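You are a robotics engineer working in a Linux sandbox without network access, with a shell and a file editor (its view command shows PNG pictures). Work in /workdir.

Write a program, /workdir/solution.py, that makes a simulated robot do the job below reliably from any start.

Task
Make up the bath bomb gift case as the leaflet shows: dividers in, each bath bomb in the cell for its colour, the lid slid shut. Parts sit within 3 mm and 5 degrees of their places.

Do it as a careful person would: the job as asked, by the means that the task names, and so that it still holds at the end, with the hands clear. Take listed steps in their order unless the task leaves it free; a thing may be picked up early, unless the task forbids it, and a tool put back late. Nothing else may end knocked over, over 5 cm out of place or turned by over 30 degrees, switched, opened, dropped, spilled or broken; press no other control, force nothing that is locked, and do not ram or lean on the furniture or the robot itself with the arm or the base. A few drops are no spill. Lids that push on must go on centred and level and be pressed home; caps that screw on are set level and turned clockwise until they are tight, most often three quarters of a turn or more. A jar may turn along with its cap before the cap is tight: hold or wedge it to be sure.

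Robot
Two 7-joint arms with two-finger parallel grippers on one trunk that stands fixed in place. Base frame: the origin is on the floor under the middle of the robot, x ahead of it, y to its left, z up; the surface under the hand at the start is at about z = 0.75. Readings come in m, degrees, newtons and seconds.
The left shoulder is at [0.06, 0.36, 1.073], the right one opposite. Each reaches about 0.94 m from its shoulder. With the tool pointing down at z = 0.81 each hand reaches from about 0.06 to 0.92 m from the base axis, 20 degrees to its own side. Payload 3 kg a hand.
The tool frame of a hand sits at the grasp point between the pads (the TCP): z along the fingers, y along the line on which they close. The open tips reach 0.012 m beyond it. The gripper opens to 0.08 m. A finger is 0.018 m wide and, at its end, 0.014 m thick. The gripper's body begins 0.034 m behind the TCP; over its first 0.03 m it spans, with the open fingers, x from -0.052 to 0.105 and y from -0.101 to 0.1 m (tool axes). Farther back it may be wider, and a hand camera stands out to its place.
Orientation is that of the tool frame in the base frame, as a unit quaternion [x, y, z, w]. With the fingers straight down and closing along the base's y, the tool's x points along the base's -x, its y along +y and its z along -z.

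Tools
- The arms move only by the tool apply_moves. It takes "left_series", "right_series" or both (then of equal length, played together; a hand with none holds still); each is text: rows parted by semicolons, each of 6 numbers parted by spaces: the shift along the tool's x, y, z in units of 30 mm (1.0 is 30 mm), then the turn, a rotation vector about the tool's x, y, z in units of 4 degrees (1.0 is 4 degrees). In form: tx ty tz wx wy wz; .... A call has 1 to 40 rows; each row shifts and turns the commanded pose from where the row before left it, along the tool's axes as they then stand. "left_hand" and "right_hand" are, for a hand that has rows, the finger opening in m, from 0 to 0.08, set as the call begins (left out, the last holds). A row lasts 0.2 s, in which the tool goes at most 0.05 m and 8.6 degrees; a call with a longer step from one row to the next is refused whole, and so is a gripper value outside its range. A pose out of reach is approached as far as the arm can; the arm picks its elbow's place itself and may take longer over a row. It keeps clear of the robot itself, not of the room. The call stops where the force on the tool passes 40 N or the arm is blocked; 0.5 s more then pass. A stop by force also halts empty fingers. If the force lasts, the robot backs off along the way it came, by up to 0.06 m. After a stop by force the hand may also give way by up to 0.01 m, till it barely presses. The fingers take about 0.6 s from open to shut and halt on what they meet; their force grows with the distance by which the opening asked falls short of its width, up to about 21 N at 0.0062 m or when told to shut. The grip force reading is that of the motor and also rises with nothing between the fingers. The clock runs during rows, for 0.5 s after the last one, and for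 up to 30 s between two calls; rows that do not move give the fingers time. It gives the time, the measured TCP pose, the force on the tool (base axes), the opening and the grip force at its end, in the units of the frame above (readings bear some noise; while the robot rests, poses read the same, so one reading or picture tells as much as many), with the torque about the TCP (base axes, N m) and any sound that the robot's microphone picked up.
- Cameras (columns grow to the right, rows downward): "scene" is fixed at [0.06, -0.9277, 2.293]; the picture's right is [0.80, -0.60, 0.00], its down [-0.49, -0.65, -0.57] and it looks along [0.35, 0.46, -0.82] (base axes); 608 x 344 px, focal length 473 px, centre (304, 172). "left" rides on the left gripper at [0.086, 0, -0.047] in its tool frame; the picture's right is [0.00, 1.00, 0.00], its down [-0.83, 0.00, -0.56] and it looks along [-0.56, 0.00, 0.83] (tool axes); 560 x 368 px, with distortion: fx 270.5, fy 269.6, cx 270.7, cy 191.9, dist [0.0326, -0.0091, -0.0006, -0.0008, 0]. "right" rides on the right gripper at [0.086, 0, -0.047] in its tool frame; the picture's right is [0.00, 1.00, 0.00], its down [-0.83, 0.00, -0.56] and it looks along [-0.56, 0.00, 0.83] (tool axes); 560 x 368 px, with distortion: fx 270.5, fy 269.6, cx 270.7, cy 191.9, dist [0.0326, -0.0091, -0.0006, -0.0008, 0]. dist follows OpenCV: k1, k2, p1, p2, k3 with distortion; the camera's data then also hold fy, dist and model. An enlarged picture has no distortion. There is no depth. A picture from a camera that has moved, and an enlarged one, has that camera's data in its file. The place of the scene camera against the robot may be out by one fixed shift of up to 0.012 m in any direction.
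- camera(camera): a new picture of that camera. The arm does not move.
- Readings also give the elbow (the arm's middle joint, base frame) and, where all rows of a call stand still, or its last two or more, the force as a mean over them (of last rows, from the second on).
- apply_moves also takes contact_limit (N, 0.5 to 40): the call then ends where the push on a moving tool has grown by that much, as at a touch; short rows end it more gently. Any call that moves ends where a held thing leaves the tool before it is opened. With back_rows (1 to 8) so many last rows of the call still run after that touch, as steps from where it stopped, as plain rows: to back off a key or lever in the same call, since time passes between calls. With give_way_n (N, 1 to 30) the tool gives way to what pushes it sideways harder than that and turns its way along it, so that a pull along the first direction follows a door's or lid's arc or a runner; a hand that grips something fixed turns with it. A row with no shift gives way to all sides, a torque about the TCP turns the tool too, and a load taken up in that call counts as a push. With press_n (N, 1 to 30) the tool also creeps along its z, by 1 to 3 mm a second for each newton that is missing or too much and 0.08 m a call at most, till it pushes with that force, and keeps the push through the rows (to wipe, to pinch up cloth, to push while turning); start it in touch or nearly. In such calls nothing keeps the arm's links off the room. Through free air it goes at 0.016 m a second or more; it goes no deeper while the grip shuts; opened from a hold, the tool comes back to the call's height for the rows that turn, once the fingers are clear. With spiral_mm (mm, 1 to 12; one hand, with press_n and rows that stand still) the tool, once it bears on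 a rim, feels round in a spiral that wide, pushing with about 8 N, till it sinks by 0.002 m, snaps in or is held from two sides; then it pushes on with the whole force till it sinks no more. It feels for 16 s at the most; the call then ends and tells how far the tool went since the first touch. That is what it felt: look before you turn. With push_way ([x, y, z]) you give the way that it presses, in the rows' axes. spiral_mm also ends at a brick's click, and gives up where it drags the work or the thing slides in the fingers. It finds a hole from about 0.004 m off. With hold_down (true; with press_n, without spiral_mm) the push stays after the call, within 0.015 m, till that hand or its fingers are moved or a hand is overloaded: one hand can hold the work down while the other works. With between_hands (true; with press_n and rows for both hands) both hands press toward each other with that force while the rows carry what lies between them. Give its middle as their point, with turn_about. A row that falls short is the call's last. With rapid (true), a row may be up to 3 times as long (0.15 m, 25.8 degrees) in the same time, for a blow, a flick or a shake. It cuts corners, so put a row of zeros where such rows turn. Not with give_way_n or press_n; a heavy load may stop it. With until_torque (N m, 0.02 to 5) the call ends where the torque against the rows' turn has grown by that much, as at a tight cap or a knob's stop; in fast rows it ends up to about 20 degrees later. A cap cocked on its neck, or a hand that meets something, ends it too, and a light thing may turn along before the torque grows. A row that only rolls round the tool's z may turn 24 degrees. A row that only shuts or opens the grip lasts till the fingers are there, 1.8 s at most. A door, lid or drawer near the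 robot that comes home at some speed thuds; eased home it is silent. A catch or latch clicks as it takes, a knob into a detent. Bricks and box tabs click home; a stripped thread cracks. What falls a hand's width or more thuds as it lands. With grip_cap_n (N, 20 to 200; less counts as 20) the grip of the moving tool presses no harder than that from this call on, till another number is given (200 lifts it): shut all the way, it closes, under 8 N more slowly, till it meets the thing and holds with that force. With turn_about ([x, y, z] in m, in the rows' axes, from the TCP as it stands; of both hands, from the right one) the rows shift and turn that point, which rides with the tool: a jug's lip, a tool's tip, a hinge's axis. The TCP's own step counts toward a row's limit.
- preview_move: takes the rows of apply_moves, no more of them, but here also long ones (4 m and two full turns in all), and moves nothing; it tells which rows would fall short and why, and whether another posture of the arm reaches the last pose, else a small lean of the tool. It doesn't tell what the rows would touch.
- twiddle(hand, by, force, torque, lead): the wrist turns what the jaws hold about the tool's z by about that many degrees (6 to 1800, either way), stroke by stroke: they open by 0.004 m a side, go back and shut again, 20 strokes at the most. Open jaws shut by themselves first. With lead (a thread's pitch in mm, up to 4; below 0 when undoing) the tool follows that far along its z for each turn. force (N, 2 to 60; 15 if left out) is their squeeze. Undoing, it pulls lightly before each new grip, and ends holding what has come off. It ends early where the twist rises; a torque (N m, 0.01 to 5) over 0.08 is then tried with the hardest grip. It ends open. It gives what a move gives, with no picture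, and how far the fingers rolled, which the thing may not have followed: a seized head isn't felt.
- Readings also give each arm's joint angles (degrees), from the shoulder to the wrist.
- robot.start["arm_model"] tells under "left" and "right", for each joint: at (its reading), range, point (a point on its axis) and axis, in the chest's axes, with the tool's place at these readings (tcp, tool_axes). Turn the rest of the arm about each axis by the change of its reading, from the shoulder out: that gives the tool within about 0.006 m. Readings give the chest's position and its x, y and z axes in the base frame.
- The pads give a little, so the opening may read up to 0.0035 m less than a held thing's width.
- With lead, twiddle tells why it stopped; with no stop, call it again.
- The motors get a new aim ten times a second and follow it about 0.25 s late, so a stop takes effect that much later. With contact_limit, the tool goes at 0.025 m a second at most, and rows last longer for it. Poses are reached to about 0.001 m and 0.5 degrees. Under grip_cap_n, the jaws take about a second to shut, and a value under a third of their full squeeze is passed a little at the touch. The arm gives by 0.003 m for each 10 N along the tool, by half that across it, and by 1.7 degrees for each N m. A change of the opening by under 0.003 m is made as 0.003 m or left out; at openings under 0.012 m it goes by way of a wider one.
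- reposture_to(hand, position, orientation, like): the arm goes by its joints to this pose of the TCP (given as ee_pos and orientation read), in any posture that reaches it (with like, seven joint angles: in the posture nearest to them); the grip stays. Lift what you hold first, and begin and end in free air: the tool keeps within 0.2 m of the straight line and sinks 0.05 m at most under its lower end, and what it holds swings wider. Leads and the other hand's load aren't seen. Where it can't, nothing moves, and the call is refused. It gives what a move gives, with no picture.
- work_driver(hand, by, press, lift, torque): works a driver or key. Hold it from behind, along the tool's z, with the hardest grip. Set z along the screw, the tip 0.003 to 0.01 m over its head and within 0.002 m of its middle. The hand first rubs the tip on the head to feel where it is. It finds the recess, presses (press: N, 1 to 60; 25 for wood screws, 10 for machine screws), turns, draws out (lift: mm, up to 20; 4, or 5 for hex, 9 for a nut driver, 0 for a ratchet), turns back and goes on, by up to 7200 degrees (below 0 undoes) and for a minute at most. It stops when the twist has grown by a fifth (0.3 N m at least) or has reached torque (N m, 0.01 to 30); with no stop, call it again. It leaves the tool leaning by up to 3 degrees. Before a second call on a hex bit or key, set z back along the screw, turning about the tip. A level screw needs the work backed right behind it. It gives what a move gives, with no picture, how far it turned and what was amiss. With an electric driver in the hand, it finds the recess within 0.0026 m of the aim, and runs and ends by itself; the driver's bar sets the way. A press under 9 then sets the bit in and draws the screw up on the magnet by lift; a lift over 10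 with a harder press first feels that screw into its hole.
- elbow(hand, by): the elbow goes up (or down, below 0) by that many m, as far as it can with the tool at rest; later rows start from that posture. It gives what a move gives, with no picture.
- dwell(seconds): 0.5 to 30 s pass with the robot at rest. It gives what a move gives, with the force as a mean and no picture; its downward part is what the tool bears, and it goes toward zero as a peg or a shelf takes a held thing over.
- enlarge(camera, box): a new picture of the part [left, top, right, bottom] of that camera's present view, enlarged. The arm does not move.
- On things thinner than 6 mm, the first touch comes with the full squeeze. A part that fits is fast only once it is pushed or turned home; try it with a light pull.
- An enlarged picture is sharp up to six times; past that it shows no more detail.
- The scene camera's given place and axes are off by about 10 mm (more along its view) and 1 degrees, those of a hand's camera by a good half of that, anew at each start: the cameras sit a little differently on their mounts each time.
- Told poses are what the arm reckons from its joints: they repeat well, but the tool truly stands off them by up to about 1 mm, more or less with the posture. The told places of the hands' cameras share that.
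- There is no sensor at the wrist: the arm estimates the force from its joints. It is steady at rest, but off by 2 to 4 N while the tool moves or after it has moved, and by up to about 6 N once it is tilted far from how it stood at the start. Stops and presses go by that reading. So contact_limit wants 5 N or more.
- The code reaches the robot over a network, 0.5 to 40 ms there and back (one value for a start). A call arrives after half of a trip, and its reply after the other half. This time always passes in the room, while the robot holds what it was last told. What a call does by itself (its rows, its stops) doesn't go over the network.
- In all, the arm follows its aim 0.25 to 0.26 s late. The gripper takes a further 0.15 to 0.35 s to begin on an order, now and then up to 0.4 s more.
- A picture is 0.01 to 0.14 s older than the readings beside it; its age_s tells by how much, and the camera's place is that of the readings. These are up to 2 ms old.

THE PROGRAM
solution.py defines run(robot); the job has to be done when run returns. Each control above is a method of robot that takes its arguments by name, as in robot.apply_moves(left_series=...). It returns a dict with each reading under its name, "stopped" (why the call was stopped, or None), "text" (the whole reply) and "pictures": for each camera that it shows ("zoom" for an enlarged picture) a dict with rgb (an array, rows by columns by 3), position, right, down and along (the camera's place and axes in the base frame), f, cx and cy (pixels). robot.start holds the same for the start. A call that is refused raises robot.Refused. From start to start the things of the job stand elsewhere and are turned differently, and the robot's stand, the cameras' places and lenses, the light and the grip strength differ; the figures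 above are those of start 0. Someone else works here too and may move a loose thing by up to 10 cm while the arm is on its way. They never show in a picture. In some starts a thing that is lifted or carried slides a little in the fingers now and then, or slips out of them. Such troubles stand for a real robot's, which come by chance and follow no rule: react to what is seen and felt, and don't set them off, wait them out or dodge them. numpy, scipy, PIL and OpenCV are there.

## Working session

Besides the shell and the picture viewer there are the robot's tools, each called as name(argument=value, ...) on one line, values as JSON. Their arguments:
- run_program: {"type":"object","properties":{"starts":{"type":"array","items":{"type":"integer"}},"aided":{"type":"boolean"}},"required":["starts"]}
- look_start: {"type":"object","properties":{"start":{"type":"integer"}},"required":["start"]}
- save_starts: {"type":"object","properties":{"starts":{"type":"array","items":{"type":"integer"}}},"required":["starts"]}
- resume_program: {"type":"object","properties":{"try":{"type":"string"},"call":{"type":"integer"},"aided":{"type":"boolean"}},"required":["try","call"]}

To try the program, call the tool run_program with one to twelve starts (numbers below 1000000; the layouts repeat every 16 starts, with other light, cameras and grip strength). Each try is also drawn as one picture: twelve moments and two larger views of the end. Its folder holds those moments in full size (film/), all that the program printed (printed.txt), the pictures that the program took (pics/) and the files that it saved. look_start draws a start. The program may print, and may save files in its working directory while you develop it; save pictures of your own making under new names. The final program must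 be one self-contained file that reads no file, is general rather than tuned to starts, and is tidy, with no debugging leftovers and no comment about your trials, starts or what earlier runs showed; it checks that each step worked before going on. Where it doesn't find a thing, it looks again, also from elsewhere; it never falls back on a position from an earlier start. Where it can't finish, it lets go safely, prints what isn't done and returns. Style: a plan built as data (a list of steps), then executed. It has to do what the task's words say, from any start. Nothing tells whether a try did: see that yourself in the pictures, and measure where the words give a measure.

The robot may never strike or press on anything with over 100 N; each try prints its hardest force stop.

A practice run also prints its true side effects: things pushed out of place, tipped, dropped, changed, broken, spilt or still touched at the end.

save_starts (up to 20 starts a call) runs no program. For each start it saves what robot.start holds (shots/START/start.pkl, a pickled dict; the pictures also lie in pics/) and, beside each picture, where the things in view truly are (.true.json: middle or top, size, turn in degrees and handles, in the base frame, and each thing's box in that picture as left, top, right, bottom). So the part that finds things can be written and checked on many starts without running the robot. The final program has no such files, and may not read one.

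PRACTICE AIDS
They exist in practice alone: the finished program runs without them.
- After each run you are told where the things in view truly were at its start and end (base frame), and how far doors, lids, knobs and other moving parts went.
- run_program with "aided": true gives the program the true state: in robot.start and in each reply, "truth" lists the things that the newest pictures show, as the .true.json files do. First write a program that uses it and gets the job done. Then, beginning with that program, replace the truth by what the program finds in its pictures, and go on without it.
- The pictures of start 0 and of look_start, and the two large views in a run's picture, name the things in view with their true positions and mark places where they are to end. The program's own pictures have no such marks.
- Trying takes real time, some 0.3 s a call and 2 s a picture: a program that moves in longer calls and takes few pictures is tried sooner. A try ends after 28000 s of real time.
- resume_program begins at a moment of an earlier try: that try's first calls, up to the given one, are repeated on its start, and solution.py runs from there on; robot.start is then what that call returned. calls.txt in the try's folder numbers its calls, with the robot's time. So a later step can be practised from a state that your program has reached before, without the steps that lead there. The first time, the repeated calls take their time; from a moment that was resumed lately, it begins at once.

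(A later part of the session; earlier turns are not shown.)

```bash
cd /workdir; wc -l src/*.py; ls runs | tail -20; cat src/p0_base.py src/p1_vision.py
```

```text
   88 src/dev_tail.py
  180 src/p0_base.py
  230 src/p1_vision.py
  165 src/p2_arm.py
  568 src/p3_job.py
   52 src/p4_plan.py
 1283 total
026_start26
026_start31
027_start17
027_start23
027_start24
027_start26
027_start29
027_start34
028_start57
028_start58
028_start59
028_start60
028_start61
028_start62
028_start63
028_start64
028_start65
028_start66
028_start67
028_start68
"""Make up the bath bomb gift case: dividers in, bombs in their cells, lid slid shut.

Lengths are in mm and angles in degrees. A pose is a 4x4 matrix. A thing's own frame has
X away from the robot, Y to the left (toward the open end of the case) and Z up.
"""
import cv2
import numpy as np
from numpy.linalg import inv, norm
from scipy.spatial.transform import Rotation


# ---------------------------------------------------------------- poses

def nudge(x=0.0, y=0.0, z=0.0, rx=0.0, ry=0.0, rz=0.0):
    """The pose with this shift and this rotation vector."""
    pose = np.eye(4)
    pose[:3, :3] = Rotation.from_rotvec([rx, ry, rz], degrees=True).as_matrix()
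    pose[:3, 3] = x, y, z
    return pose


def gap(a, b):
    """The shift and rotation vector that lead from pose a to pose b, in a's axes."""
    step = inv(a) @ b
    return np.r_[step[:3, 3], Rotation.from_matrix(step[:3, :3]).as_rotvec(degrees=True)]


def carry(pose, points):
    return np.asarray(points, float) @ pose[:3, :3].T + pose[:3, 3]


def heading(pose):
    return np.degrees(np.arctan2(-pose[0, 1], pose[1, 1]))


def raised(pose, by):
    return nudge(z=by) @ pose


def down(x, y, z, yaw=0.0):
    """A tool pose with the fingers straight down; at yaw 0 they close along Y."""
    return nudge(x, y, z, rz=yaw) @ nudge(ry=180)


# ---------------------------------------------------------------- the kit

TABLE = 750.0
BOTH = (1, -1)
FLOOR, LINER, LEDGE, RIM = 5.0, 35.0, 53.0, 63.0
SLOT_X, SLOT_Y, SLOT_WIDTH = 28.25, 31.25, 5.2
CELL_X, CELL_Y = 56.5, 62.5
DIVIDER_HEIGHT = 32.0
BOMB_RADIUS = 22.5
HANDLE_Y = 94.5
WOOD = np.array([1.0, 0.83, 0.56])
COLOURS = {"pink": (349, 17, 0.18), "blue": (201, 13, 0.18), "yellow": (56, 14, 0.42)}  # hue, spread, saturation
CELLS = {"pink": ((1, 0), (-1, 1), (0, -1)),  # as the leaflet shows them, in steps along X and Y from the middle
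         "blue": ((0, 0), (1, 1), (-1, -1)),
         "yellow": ((0, 1), (-1, 0), (1, -1))}
FILLING = [(colour, cell) for colour, cells in CELLS.items() for cell in cells]


class Shape:
    """A thing as solid boxes, which hide, and straight edges, which are fitted to pictures.

    An edge is its two ends and the way to its lighter side, if that is known; the tint is the mix of
    colours in which that side is lighter. The outline, made of level edges, serves to search by.
    """

    def __init__(self, boxes, outline, details, tint):
        self.boxes = np.sort(np.array(boxes, float), axis=1)
        self.outline = np.array(outline, float)
        self.tint = np.array(tint, np.float32)
        samples = []
        for a, b, lit in np.array(outline + details, float):
            count = max(2, int(norm(b - a) / 3.5))
            samples += [(a + (b - a) * (k + 0.5) / count, (b - a) / count, lit) for k in range(count)]
        self.points, self.along, self.lit = np.array(samples).transpose(1, 0, 2)


def along_x(x0, x1, y, z, lit=0):
    return (x0, y, z), (x1, y, z), (0, lit, 0)


def along_y(x, y0, y1, z, lit=0):
    return (x, y0, z), (x, y1, z), (lit, 0, 0)


def upright(x, y, z0, z1, lit=(0, 0, 0)):
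    return (x, y, z0), (x, y, z1), lit


def case_shape(dividers):
    """The case with none, some or all four of its dividers in."""
    boxes = [((-94, -103, 0), (94, -99, RIM))]
    outline = [along_x(-92, 92, -103, RIM, 1), along_x(-84, 84, -99, RIM, -1),
               along_x(-85, 85, 103, LEDGE, -1), along_x(-84, 84, 95, LEDGE, 1)]
    details = [along_x(-84, 84, -95, LEDGE, -1)]
    for s in BOTH:
        boxes += [((s * 86, -103, 0), (s * 94, 103, LEDGE)), ((s * 90, -103, 0), (s * 94, 103, RIM)),
                  ((s * 86, -103, 58.3), (s * 94, 85, RIM)), ((-94, s * 95, 0), (94, s * 103, LEDGE)),
                  ((s * 83, -95, 0), (s * 86, 95, LINER - 2)), ((-86, s * 92, 0), (86, s * 95, LINER - 2))]
        outline += [along_y(s * 94, -101, 101, RIM, -s), along_y(s * 86, -97, 83, RIM, s)]
        details += [along_y(s * 90, 87, 101, RIM, s)]
        details += [upright(s * 94, t * 103, 3, LEDGE) for t in BOTH]
        if not dividers:
            for a, b in ((-80, -34), (-22, 22), (34, 80)):
                details += [along_x(a, b, s * 92, LINER - 0.3, s), along_y(s * 83, a * 1.1, b * 1.1, LINER - 0.3, s)]
            for t in BOTH:
                for u in BOTH:
                    details += [upright(s * 83, t * SLOT_Y + u * SLOT_WIDTH / 2, 8, LINER - 2, (0, u, 0)),
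                                upright(t * SLOT_X + u * SLOT_WIDTH / 2, s * 92, 8, LINER - 2, (u, 0, 0))]
        if dividers == 4:
            top = FLOOR + DIVIDER_HEIGHT
            boxes += [((s * SLOT_X - 2, -95, 0), (s * SLOT_X + 2, 95, top)),
                      ((-86, s * SLOT_Y - 2, 0), (86, s * SLOT_Y + 2, top))]
            for a, b in ((-80, -34), (-22, 22), (34, 80)):
                outline += [along_y(s * SLOT_X + t * 2, a * 1.1, b * 1.1, top, -t) for t in BOTH]
                outline += [along_x(a, b, s * SLOT_Y + t * 2, top, -t) for t in BOTH]
    return Shape(boxes, outline, details, PALE)


def divider_shape(half, notches_up):
    """A divider that stands along Y, with its origin in the middle of its top."""
    notch, low, high = (SLOT_Y, -15, -2) if notches_up else (SLOT_X, -30, -17)
    runs = ((2 - half, -36), (-26.5, 26.5), (36, half - 2)) if notches_up else ((2 - half, half - 2),)
    outline = [along_y(s * 2, a, b, 0, -s) for s in BOTH for a, b in runs]
    details = []
    for s in BOTH:
        details += [along_x(-1.6, 1.6, s * y, z)
                    for y, z in ((half - 1.2, 0), (half, -1.2), (half, 1.2 - DIVIDER_HEIGHT))]
        details += [along_y(s * 2, a, b, -DIVIDER_HEIGHT, -s) for a, b in ((-54, -34), (-22, 22), (34, 54))]
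        for t in BOTH:
            details += [upright(s * 2, t * half, top - 7, top, (0, -t, 0)) for top in (-2, -9, -16, -23)]
            details += [upright(s * 2, t * notch + u * SLOT_WIDTH / 2, low, high, (0, u, 0)) for u in BOTH]
    shape = Shape([((-2, -half, -DIVIDER_HEIGHT), (2, half, 0))], outline, details, WARM)
    shape.half = half
    shape.hold = down(0, half - 73, -14, -90)  # off the middle, so that the camera sees the near end
    return shape


def bomb_shape(eye, in_cell=False):
    """The contour of a bomb about its middle, as seen from the eye.

    In a cell it is seen from above, where its belt adds to it, and it is lighter than its ground.
    """
    radius = BOMB_RADIUS + 0.4 * in_cell
    near = radius ** 2 / norm(eye)
    facing = Rotation.align_vectors([eye], [(0, 0, 1)])[0]
    ring = facing.apply([carry(nudge(rz=angle), (np.sqrt(radius ** 2 - near ** 2), 0, near))
                         for angle in range(0, 360, 12)])
    edges = [(a, b, -(a + b) / 2 / radius * in_cell) for a, b in zip(ring, np.roll(ring, 1, axis=0))]
    return Shape([((-1, -1, -1), (1, 1, 1))], [], edges, (0.33, 0.33, 0.33))


def lid_shape():
    """The handle and the gold frame of the clear lid, about the middle of its underside."""
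    outline = [along_x(-82, 82, HANDLE_Y + s * 6, 20, -s) for s in BOTH]
    outline += [along_y(s * 84, HANDLE_Y - 5, HANDLE_Y + 5, 20, -s) for s in BOTH]
    outline += [along_y(s * 80 + t * 0.9, -93, 84, 4, -t) for s in BOTH for t in BOTH]
    outline += [along_x(-76, 76, -97.1 + t * 0.9, 4, -t) for t in BOTH]
    details = [upright(s * 84, HANDLE_Y + t * 6, 6, 18) for s in BOTH for t in BOTH]
    return Shape([((-84, HANDLE_Y - 6, 4), (84, HANDLE_Y + 6, 20))], outline, details, WARM)


def tray_shape():
    """The rim of the dark tray that holds the dividers and the lid."""
    outline = [along_y(s * 160.5, -112, 112, 18, s) for s in BOTH] + [along_x(-147, 147, s * 125, 18, s) for s in BOTH]
    return Shape([((-160, -125, 0), (160, 125, 4))], outline, [], REDDISH)


PALE, WARM, REDDISH = (0.1, 0.4, 0.5), (1, 0, -0.3), (1, 0, -0.8)
CASES = [case_shape(dividers) for dividers in range(5)]
LONG, SHORT = divider_shape(94.3, True), divider_shape(85.3, False)
LID, TRAY = lid_shape(), tray_shape()
LID_ON_TRAY = nudge(-60, 1.5, 22)
BOMB_BOX = np.array([((-21, -21, -21), (21, 21, 21))])
HAND_BOXES = np.array([((-32, -101, -200), (32, 101, -34)), ((0, -35, -200), (105, 35, -34)),
                       ((-12, -25, -40), (12, 25, 12))])


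# ---------------------------------------------------------------- seeing

LEVEL = (30, 30, 1.0, 0.1, 0.1, 10)
FLAT = (30, 30, 0.05, 0.05, 0.05, 10)
FREE = (30, 30, 30, 3, 3, 10)


def hides(boxes, eye, points):
    """Which of the points lie behind one of the boxes, seen from the eye."""
    ray = (points - eye)[:, None] + 1e-9
    a, b = (boxes[:, 0] + 0.25 - eye) / ray, (boxes[:, 1] - 0.25 - eye) / ray
    enter, leave = np.minimum(a, b).max(2), np.maximum(a, b).min(2)
    return ((enter < leave) & (enter < 1) & (leave > 0)).any(1)


def sample(image, pixels):
    flat = pixels.reshape(len(pixels), -1, 2).astype(np.float32)
    values = cv2.remap(image, flat, None, cv2.INTER_CUBIC, borderMode=cv2.BORDER_REPLICATE)
    return values.reshape(pixels.shape[:-1] + image.shape[2:])


def camera_pose(picture):
    pose = nudge(*1000 * np.asarray(picture["position"]))
    pose[:3, :3] = Rotation.from_matrix(np.c_[picture["right"], picture["down"], picture["along"]]).as_matrix()
    return pose


class View:
    """An undistorted picture from a hand's camera. arm.eye corrects the told place of the camera."""

    def __init__(self, picture, arm):
        self.arm = arm
        self.rgb = picture["rgb"]
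        self.focal = picture["f"]
        self.centre = np.array([picture["cx"], picture["cy"]]) - 0.5
        self.size = np.array(self.rgb.shape[1::-1])
        self.told = camera_pose(picture)
        self.tool = self.told @ inv(arm.mount)
        self.tone = np.log(self.rgb.astype(np.float32) + 15)
        inner = arm.opening / 2
        fingers = [((-x, s * (inner - 2), -60), (x, s * (inner + width), z))
                   for s in BOTH for x, width, z in ((12, 20, 14), (16, 55, -6))]
        self.blockers = [(self.tool, np.sort(np.array(fingers), axis=1))]

    @property
    def camera(self):
        return self.told @ self.arm.eye

    def project(self, points):
        """The pixels of these points, and the pixels per mm there."""
        local = carry(inv(self.camera), points)
        scale = self.focal / np.maximum(local[..., 2], 1.0)
        return local[..., :2] * scale[..., None] + self.centre, scale

    def shows(self, points, margin=3.0):
        pixels, _ = self.project(points)
        seen = ((pixels > margin) & (pixels < self.size - 1 - margin)).all(1)
        for pose, boxes in self.blockers:
            back = inv(pose)
            seen &= ~hides(boxes, carry(back, self.camera[:3, 3]), carry(back, points))
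        return seen

    def edges(self, shape, pose, radius):
        """For the shape's points in view: their numbers, the edge found near each, its normal, the pixels
        per mm, and how far that edge is to be trusted (0 to 1)."""
        points = carry(pose, shape.points)
        pixels, scale = self.project(points)
        tangent = self.project(carry(pose, shape.points + shape.along))[0] - pixels
        lit = self.project(carry(pose, shape.points + shape.lit))[0] - pixels
        seen = self.shows(points) & (norm(tangent, axis=1) > 0.25 * scale * norm(shape.along, axis=1))
        seen &= ~hides(shape.boxes, carry(inv(pose), self.camera[:3, 3]), shape.points)
        which = np.flatnonzero(seen)
        pixels, scale, tangent, lit = pixels[which], scale[which], tangent[which], lit[which]
        normal = np.c_[-tangent[:, 1], tangent[:, 0]] / norm(tangent, axis=1)[:, None]
        if not len(which):
            return which, pixels, normal, scale, np.zeros(0)
        blur = max(0.8, 0.2 * np.median(scale))
        image = cv2.GaussianBlur(self.tone, (0, 0), blur)
        step = np.maximum(radius * scale, 2.0) / 12
        across = np.arange(-13, 14)[:, None, None] * (step[:, None] * normal)[:, None, None]
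        taps = pixels[:, None, None] + across + np.linspace(-0.5, 0.5, 7)[:, None] * tangent[:, None, None]
        half = 0.6 * normal[:, None, None]
        rise = (sample(image, taps + half) - sample(image, taps - half)).mean(2)
        slope = norm(rise, axis=2)
        grain = np.percentile(norm(image[::4, 1::4] - image[::4, :-1:4], axis=2), 30)
        trust = slope ** 2 / (slope ** 2 + (2 * grain + 0.015 / blur) ** 2)
        trust *= np.where((rise @ shape.tint) * (lit * normal).sum(1)[:, None] < 0, 0.4, 1.0)
        trust = trust[:, 1:-1] * (slope[:, 1:-1] >= slope[:, :-2]) * (slope[:, 1:-1] > slope[:, 2:])
        best, row = (trust * np.exp(-0.5 * (np.arange(-12, 13) / 12) ** 2)).argmax(1), np.arange(len(which))
        a, b, c = slope[row, best], slope[row, best + 1], slope[row, best + 2]
        shift = (best - 12 + np.clip(0.5 * (a - c) / (a - 2 * b + c - 1e-9), -1, 1)) * step
        return which, pixels + shift[:, None] * normal, normal, scale, trust[row, best]


def solve(misses, x, play, tolerance, trust=1.0):
    """Robust least squares from x on; play is how far each number may stray from zero."""
    play = np.maximum(np.asarray(play, float), 1e-4)
    slopes = np.array([(misses(x + 0.01 * unit) - misses(x)) / 0.01 for unit in np.eye(len(x))])
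    for _ in range(5):
        miss = misses(x)
        weighted = slopes * trust / (1 + (miss / tolerance) ** 2)
        x = x - np.linalg.solve(weighted @ slopes.T + np.diag(play ** -2), weighted @ miss + x / play ** 2)
    return x


def refine(view, shape, pose, play=LEVEL, radii=(2.5, 1.5, 1.0)):
    """Fit the shape's edges to the view. Gives the pose and the share of its edges that is borne out."""
    x = np.zeros(6)
    for radius in radii:
        which, hit, normal, scale, trust = view.edges(shape, pose @ nudge(*x), radius)
        if trust.sum() < 3:
            return pose, 0.0

        def misses(x):
            return ((view.project(carry(pose @ nudge(*x), shape.points[which]))[0] - hit) * normal).sum(1) / scale

        x = solve(misses, x, play, radius / 4, trust)
    return pose @ nudge(*x), np.mean(trust * (abs(misses(x)) < np.maximum(0.6, 0.8 / scale)))


def search(view, shape, guess, reach, turn, rises, count):
    """The level poses near the guess at which the shape's outline best lies on the picture's edges."""
    cell = 1.0 if reach < 25 else 1.5
    span = int(reach / cell)
    rim = np.ceil(abs(shape.outline[:, :2, :2]).max((0, 1)) / cell).astype(int) + 10
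    size = 2 * (span + rim) + 1
    lens = np.c_[np.eye(3)[:, :2] * view.focal, np.r_[view.centre, 1], np.zeros(3)] @ inv(view.camera)
    scale = view.project(guess[:3, 3])[1]
    image = cv2.GaussianBlur(view.tone @ shape.tint, (0, 0), max(0.5, 0.4 * scale * cell))
    peaks = []
    for rise in rises:
        for yaw in np.linspace(-turn, turn, 2 * int(np.ceil(turn)) + 1):
            base = nudge(*guess[:2, 3], guess[2, 3] + rise, rz=heading(guess) + yaw)
            score = np.zeros((2 * span + 1, 2 * span + 1), np.float32)
            for z in np.unique(shape.outline[:, 0, 2]):
                grid = np.array([[cell, 0, -cell * (size[0] // 2)], [0, cell, -cell * (size[1] // 2)],
                                 [0, 0, z], [0, 0, 1]])
                flat = cv2.warpPerspective(image, lens @ base @ grid, tuple(size), borderMode=cv2.BORDER_REPLICATE,
                                           flags=cv2.INTER_LINEAR | cv2.WARP_INVERSE_MAP)
                slopes = (cv2.blur(cv2.Sobel(flat, cv2.CV_32F, 0, 1, ksize=1), (7, 1)),
                          cv2.blur(cv2.Sobel(flat, cv2.CV_32F, 1, 0, ksize=1), (1, 7)))
                slopes = [slope / (abs(slope) + 0.2) for slope in slopes]
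                for a, b, lit in shape.outline[shape.outline[:, 0, 2] == z]:
                    axis = int(a[0] == b[0])
                    length = int((b[axis] - a[axis]) / cell) | 1
                    col, row = np.round((a + b)[:2] / 2 / cell).astype(int) + rim
                    summed = cv2.blur(slopes[axis], (1, length) if axis else (length, 1))
                    score += lit.sum() * length * summed[row:row + 2 * span + 1, col:col + 2 * span + 1]
            for _ in range(count):
                _, top, _, (col, row) = cv2.minMaxLoc(score)
                peaks.append((top, base @ nudge((col - span) * cell, (row - span) * cell)))
                cv2.circle(score, (col, row), 3, -1e6, -1)
    best = []
    for _, pose in sorted(peaks, key=lambda peak: -peak[0]):
        if len(best) < count and all(norm(other[:3, 3] - pose[:3, 3]) > 2.9 for other in best):
            best.append(pose)
    return best


def locate(view, shape, guess, reach, turn, play=LEVEL, rises=(0,), count=4):
    """Search, then fit. Gives the best pose and its share of edges borne out."""
    fits = [refine(view, shape, pose, play) for pose in search(view, shape, guess, reach, turn, rises, count)]
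    return max(fits, key=lambda fit: fit[1])


def sweep(view, shape, poses, play, count=4):
    """Fit the shape from those of many poses at which it best lies on the picture's edges."""
    poses = np.array(poses)
    middle = poses[len(poses) // 2]
    facing = ~hides(shape.boxes, carry(inv(middle), view.camera[:3, 3]), shape.points)
    points, ends = (np.concatenate([carry(pose, part[facing]) for pose in poses])
                    for part in (shape.points, shape.points + shape.along))
    pixels, scale = view.project(points)
    tangent = view.project(ends)[0] - pixels
    reach = max(1.0, 0.5 * np.median(scale))
    across = reach * np.c_[-tangent[:, 1], tangent[:, 0]] / norm(tangent, axis=1)[:, None]
    image = cv2.GaussianBlur(view.tone, (0, 0), reach)
    a, b = (sample(image, (pixels + s * across).reshape(len(poses), -1, 2)) for s in BOTH)
    slope, seen = norm(a - b, axis=2), view.shows(points).reshape(len(poses), -1)
    score = (seen * slope / (slope + 0.1)).sum(1) / (seen.sum(1) + 10)
    fits = []
    points = points.reshape(len(poses), -1, 3)
    for _ in range(count):
        best = score.argmax()
        fits.append(refine(view, shape, poses[best], play, (1.5, 1.0, 1.0)))
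        score[norm(points - points[best], axis=2).max(1) < 2.5] = 0
    return max(fits, key=lambda fit: fit[1])


def fit_bomb(view, guesses, play=(10, 10, 5), radii=(3, 2, 1.5, 1), in_cell=False):
    """The middle of a bomb, as best fitted from one of these guesses, and the share of its contour borne out."""
    fits = [refine(view, bomb_shape(view.camera[:3, 3] - guess, in_cell), nudge(*guess), play + (0, 0, 0), radii)
            for guess in guesses]
    pose, support = max(fits, key=lambda fit: fit[1])
    return pose[:3, 3], support


def bombs_in(view, height=TABLE + 27):
    """The colour and middle of each bomb in the picture that lies at about this height."""
    rays = np.dstack(np.meshgrid(*map(np.arange, view.size))) - view.centre
    rays = np.dstack([rays / view.focal, np.ones(rays.shape[:2])]) @ view.camera[:3, :3].T
    depth = (height - view.camera[2, 3]) / np.minimum(rays[..., 2], -0.1)
    balanced = (view.rgb * view.arm.balance / 255).astype(np.float32)
    scale = view.focal / np.median(depth)
    soft = cv2.GaussianBlur(balanced, (0, 0), 1.3 * scale)
    speck = np.ones((int(7 * scale) | 1,) * 2, np.uint8)
    hue, saturation, value = cv2.split(cv2.cvtColor(soft, cv2.COLOR_RGB2HSV))
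    bombs = []
    for colour, (middle, spread, least) in COLOURS.items():
        mask = (abs((hue - middle + 180) % 360 - 180) < spread) & (saturation > least) & (value > 0.1)
        mask = cv2.morphologyEx(mask.astype(np.uint8), cv2.MORPH_CLOSE, speck)
        inside = cv2.distanceTransform(mask, cv2.DIST_L2, 5) * depth / view.focal
        while inside.max() > 0.55 * BOMB_RADIUS:
            col, row = cv2.minMaxLoc(inside)[3]
            cv2.circle(inside, (col, row), int(1.2 * BOMB_RADIUS * view.focal / depth[row, col]), 0, -1)
            guess = view.camera[:3, 3] + rays[row, col] * depth[row, col]
            centre, support = fit_bomb(view, [guess], radii=(5, 3, 2, 1.5))
            ring = bomb_shape(view.camera[:3, 3] - centre).points
            within, around = (sample(mask, view.project(centre + k * ring)[0]).mean() for k in (0.75, 1.25))
            if support + within - around > 1.1 and all(norm(centre - other) > 30 for _, other in bombs):
                bombs.append((colour, centre))
    return bombs


def balance(view, case):
    """Gains that give the floor of the empty case its true colour."""
    floor = carry(case, [(x, y, FLOOR) for x in range(-40, 41, 8) for y in range(-48, 49, 8)])
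    gains = WOOD / np.median(sample(view.rgb, view.project(floor)[0]), axis=0)
    return gains / gains[1]
```

```bash
cd /workdir; cat src/p2_arm.py src/p4_plan.py src/dev_tail.py
```

```text
# ---------------------------------------------------------------- moving

TRAVEL = TABLE + 110
CARRY = 140
LOOSE = 99


class Stuck(Exception):
    """A step that could not be done."""


class Arm:
    def __init__(self, robot, side, readings):
        self.robot, self.side, self.readings = robot, side, readings
        self.eye, self.balance = np.eye(4), np.ones(3)
        self.calibrated, self.gripped, self.taken_at = False, None, None
        start = robot.start
        joint = np.array(start["arm_model"][side]["point"][1]) @ np.array(start["chest axes"])
        self.shoulder = 1000 * (joint + start["chest position"])
        self.lens = start["pictures"][side]
        self.mount = inv(self.pose) @ camera_pose(self.lens)
        self.rest_pose = down(450, np.sign(self.shoulder[1]) * 430, TABLE + 330)

    @property
    def pose(self):
        pose = nudge(*1000 * np.array(self.readings[self.side + "_ee_pos"]))
        pose[:3, :3] = Rotation.from_quat(self.readings[self.side + "_orientation"]).as_matrix()
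        return pose

    @property
    def opening(self):
        return 1000 * self.readings[self.side + "_opening"]

    def reaches(self, pose):
        """Whether the wrist stays near enough to the shoulder."""
        flange = carry(pose, (0, 0, -207)) - self.shoulder
        along = flange @ pose[:3, 2]
        return np.hypot(norm(flange - along * pose[:3, 2]) - 88, along) < 708

    def leaning(self, pose, limit, about):
        """The pose, leant outward about a point as little as reach needs, and by limit at the most."""
        x, y = (about - self.shoulder)[:2] / norm((about - self.shoulder)[:2])
        for angle in range(limit + 1):
            leant = nudge(*about, angle * y, -angle * x) @ nudge(*-about) @ pose
            if self.reaches(leant):
                break
        return leant

    def send(self, steps, opening=None, **options):
        """Play steps (shift and turn in tool axes). True if they ran to their end."""
        if opening is not None:
            options[self.side + "_hand"] = opening / 1000
        rows = [" ".join("%.5f" % value for value in np.divide(step, (30, 30, 30, 4, 4, 4))) for step in steps]
        for first in range(0, len(rows), 40):
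            reply = self.robot.apply_moves(**{self.side + "_series": ";".join(rows[first:first + 40])}, **options)
            self.readings.update(reply)
            log_move(self, steps, opening, options, reply)  #DEV
            if reply["stopped"]:
                return False
        return True

    def steps(self, poses, pace=35.0):
        """Steps of at most pace mm that lead from the present pose straight through these."""
        steps, at = [], self.pose
        for goal in poses:
            whole = gap(at, goal)
            count = int(max(norm(whole[:3]) / pace, norm(whole[3:]) / min(7.0, pace / 4))) + 1
            for k in range(count):
                back = nudge(0, 0, 0, *(-k / count * whole[3:]))
                steps.append(np.r_[carry(back, whole[:3] / count), whole[3:] / count])
            at = goal
        return steps

    def move(self, *poses, opening=None, pace=35.0, **options):
        return self.send(self.steps(poses, pace) + [np.zeros(6)], opening, **options)

    def travel(self, goal, opening=None, pace=35.0):
        """Go to the goal over the top of everything on the table."""
        here = self.pose
        poses = [raised(pose, TRAVEL - pose[2, 3]) for pose in (here, goal) if pose[2, 3] < TRAVEL - 5]
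        if not self.move(*poses, goal, opening=opening, pace=pace) or norm(gap(self.pose, goal)[:3]) > 15:
            raise Stuck("the %s arm did not get where it was sent" % self.side)

    def align(self, goal, tolerance):
        """Bring the tool to a pose close by, to within a tolerance along and about each of its axes.

        The motors round off very short steps, so the tool swings out and comes back, each time by
        another length, until it lands well.
        """
        for length in (3.0, 4.1, 2.6, 3.6, 4.6, 2.8, 3.3, 4.3, 2.4, 3.8, 3.1, 4.8):
            miss = gap(self.view().tool, goal)
            note("      align", miss.round(2))  #DEV
            axes = abs(miss) > tolerance
            if not axes.any():
                return
            swing = axes * length * (1, 1, 1, 0.45, 0.45, 0.45)
            step = axes * miss * np.where(abs(miss) > (0.8, 0.8, 0.8, 0.4, 0.4, 0.4), 0.9, 0.5)
            self.send([gap(np.eye(4), nudge(*step) @ inv(nudge(*swing))), np.zeros(6), swing] + [np.zeros(6)] * 2)

    def advance(self, depth, pace=5.0, **options):
        """Go along the fingers only."""
        count = int(abs(depth) / pace) + 1
        return self.send([(0, 0, depth / count, 0, 0, 0)] * count + [np.zeros(6)], **options)

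    def touch_down(self, goal):
        if not self.move(goal, contact_limit=15):
            raise Stuck("the %s hand met something on its way down" % self.side)

    def take(self, what, least, most):
        """Shut the fingers on something that is between least and most wide."""
        self.send([np.zeros(6)] * 5, 0)
        self.gripped, self.taken_at = self.opening, self.pose
        if not least < self.opening < most:
            self.release()
            raise Stuck(what + " was missed")

    def lift(self, height):
        if not self.advance(self.pose[2, 3] - TABLE - height, pace=12):
            raise Stuck("the load did not come up")

    def check_load(self):
        """The pads sink in further once less of the load lies between them."""
        if self.opening < self.gripped - 0.15:
            raise Stuck("the load slid in the fingers")

    def release(self, wider=7.5, back=40):
        self.send([np.zeros(6)] * 4, min(self.gripped + wider, 80))
        self.taken_at = None
        self.advance(-back, pace=15)

    def put_back(self):
        """Set down what the hand holds where it was taken, and let go."""
        if self.taken_at is None:
            return
        if self.opening > 1.5 and norm(gap(self.pose, self.taken_at)[:3]) > 5:
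            above = self.taken_at @ nudge(z=-60)
            self.move(raised(self.pose, TABLE + CARRY - self.pose[2, 3]), pace=10)
            self.move(raised(above, TABLE + CARRY - above[2, 3]), above, pace=25)
            self.align(above, (1, 0.25, LOOSE, 0.3, 0.5, 0.12))
            self.advance(gap(self.pose, self.taken_at)[2], contact_limit=12)
        self.release()

    def view(self, points=None):
        """An enlarged picture that takes in these points, or else the camera's whole view."""
        size = np.array(self.lens["rgb"].shape[1::-1])
        low, high = np.zeros(2), size
        if points is not None:
            local = carry(inv(self.pose @ self.mount @ self.eye), points)
            pixels = self.lens["f"] * local[:, :2] / np.maximum(local[:, 2:], 1) + (self.lens["cx"], self.lens["cy"])
            low = np.clip(pixels.min(0) - 8, 0, size - 40)
            high = np.clip(pixels.max(0) + 8, low + 40, size)
        reply = self.robot.enlarge(camera=self.side, box=[int(value) for value in (*low, *high)])
        return View(reply["pictures"]["zoom"], self)

    def look(self, target, distance, yaw, pitch, opening=None):
        """Aim the camera at the target from this far, pitch being its angle from straight down."""
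        target = np.asarray(target, float)
        camera = nudge(*target, rz=yaw) @ nudge(ry=180 - pitch) @ nudge(z=-distance, rz=90)
        self.travel(self.leaning(camera @ inv(self.mount), 40, target), opening)

    def park(self):
        if norm(gap(self.pose, self.rest_pose)[:3]) > 10:
            self.travel(self.rest_pose)



# ---------------------------------------------------------------- the plan

TRIES = 5
PLAN = [
    ("find the case", Job.find_case, ()),
    ("calibrate the left camera", Job.calibrate, ("left", ((25, 48, 0), (0, 35, 90), (-30, 15, 0), (-75, 35, -70)))),
    ("bring the case within reach", Job.bring_case, ()),
    ("calibrate the right camera", Job.calibrate, ("right", ((-15, 48, 0), (0, 35, -90), (30, 15, 0), (65, 35, 60)))),
    ("find the tray", Job.find_tray, ()),
    ("fit the far long divider", Job.fit_divider, (LONG, 56, SLOT_X, 0, 0)),
    ("fit the near long divider", Job.fit_divider, (LONG, 84, -SLOT_X, 0, 0)),
    ("fit the right short divider", Job.fit_divider, (SHORT, 112, 0, -SLOT_Y, 90)),
    ("fit the left short divider", Job.fit_divider, (SHORT, 140, 0, SLOT_Y, 90)),
    *[("put a %s bomb in cell %s" % place, Job.place_bomb, place) for place in FILLING],
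    ("check all the cells", Job.centre_bombs, ()),
    ("slide the lid shut", Job.shut_lid, ()),
    ("push the tray back", Job.push_tray_back, ()),
]
LEAVING = [
    ("let go", Job.let_go, ()),
    ("take the hands clear", Job.stand_clear, ()),
]


def carry_out(job, name, step, arguments):
    """Do one step; after a mishap let go, look again and have another try. True if it got done."""
    for attempt in range(TRIES):
        note("=====", name)  #DEV
        try:
            if attempt:
                job.let_go()
                job.look_again()
            step(job, *arguments)
            return True
        except (Stuck, job.refused, ValueError, cv2.error) as why:
            print("%s: %s" % (name, why))
            note("STUCK", why)  #DEV
    return False


def run(robot):
    job = Job(robot)
    _ARMS.extend((job.left, job.right))  #DEV
    for number, step in enumerate(PLAN):
        if not carry_out(job, *step):
            print("Not done:", "; ".join(name for name, _, _ in PLAN[number:]))
            break
    for name, step, arguments in LEAVING:
        carry_out(job, name, step, arguments)
    finish(job)  #DEV


# development only
import pickle
_L = open("log.txt", "w", buffering=1)
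_N = [0]
np.set_printoptions(suppress=True, linewidth=200)


def note(*a):
    print(*a, file=_L)


def log(text, pose=None, support=None, views=(), shape=None):
    tag = ""
    for view in views:
        _N[0] += 1
        tag += " #%03d" % _N[0]
        im = view.rgb[..., ::-1].copy()
        if isinstance(shape, Shape):
            w, hit, n, sc, ok = view.edges(shape, pose, 1.0)
            u = view.project(carry(pose, shape.points[w]))[0]
            good = (ok > 0.5) & (norm(u - hit, axis=1) < np.maximum(0.6 * sc, 0.8))
            for p, g in zip(np.round(u).astype(int), good):
                im[p[1]:p[1] + 2, p[0]:p[0] + 2] = (0, 255, 0) if g else (255, 0, 255)
        elif shape is not None:
            for c in shape:
                for p in np.round(view.project(c + bomb_shape(view.camera[:3, 3] - c).points)[0]).astype(int):
                    if p.min() >= 0: im[p[1]:p[1] + 2, p[0]:p[0] + 2] = (0, 255, 0)
        im = im[::-1, ::-1].copy()
        cv2.putText(im, text[:40], (4, 360), 0, 0.45, (0, 255, 255), 1)
        cv2.imwrite("o%03d.jpg" % _N[0], im)
        d = dict(view.__dict__); d.pop("tone"); arm = d.pop("arm")
        pickle.dump(dict(view=d, eye=arm.eye, balance=arm.balance, pose=pose, text=text), open("o%03d.pkl" % _N[0], "wb"))
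    where = "" if pose is None else "%s yaw %.2f" % (pose[:3, 3].round(2), heading(pose))
    note(text, where, "" if support is None else "sup %.2f" % support, tag)


def log_move(arm, steps, opening, options, reply):
    s = arm.side
    note("   mv %s t=%.1f n=%d" % (s[0], reply["t"], len(steps)), arm.pose[:3, 3].round(1), "yaw %.1f" % heading(arm.pose), "F", reply[s + "_wrist_force"],
         "open %.1f" % arm.opening, reply[s + "_grasp_force"], ("STOP " + reply["stopped"][:90]) if reply["stopped"] else "",
         [l[:150] for l in reply["text"].split("\n") if "sound" in l.lower() or "hear" in l.lower() or "short" in l.lower()] or "")


_enl = Arm.view
_seen = {}


def _view(self, points=None):
    class Spy:
        def enlarge(_, **k):
            _.r = robot.enlarge(**k)
            return _.r
    robot, self.robot = self.robot, Spy()
    v = _enl(self, points)
    r, self.robot = self.robot.r, robot
    v.truth = r.get("truth")
    v.held_truth = None
    for arm in _ARMS:
        if arm.readings[arm.side + "_grasp_force"] > 10:
            for t in v.truth or ():
                c = carry(inv(arm.pose), np.array(t["centre"]) * 1e3)
                if norm(c) < (110 if "lid" in t["name"] else 45) and "tray" not in t["name"] and "case" not in t["name"]:
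                    txt = (t["name"], c.round(0).tolist(), t["tilt"])
                    if abs(c[1]) > 20 and "divider" in t["name"]: continue
                    last = _seen.get("last")
                    if last is None or last[0] != txt[0] or norm(np.subtract(last[1], txt[1])) > 2.2 or abs(last[2] - txt[2]) > 1:
                        note("      TRUTH in hand", *txt)
                        _seen["last"] = txt
                    v.held_truth = (c, t["tilt"])
    return v


Arm.view = _view
_ARMS = []


def finish(job):
    pickle.dump(dict(eyes=(job.left.eye, job.right.eye), bal=(job.left.balance, job.right.balance)), open("cal.pkl", "wb"))
    r = job.left.robot.camera(camera="scene")
    if r.get("truth"):
        T = r["truth"]
        c = [t for t in T if "case" in t["name"]][0]
        C = nudge(c["centre"][0] * 1e3, c["centre"][1] * 1e3, TABLE, rz=c["yaw"] + 90)
        for t in T:
            note("END", t["name"], carry(inv(C), np.array(t["centre"]) * 1e3).round(1), t["yaw"], t["tilt"])
    note("end")
```

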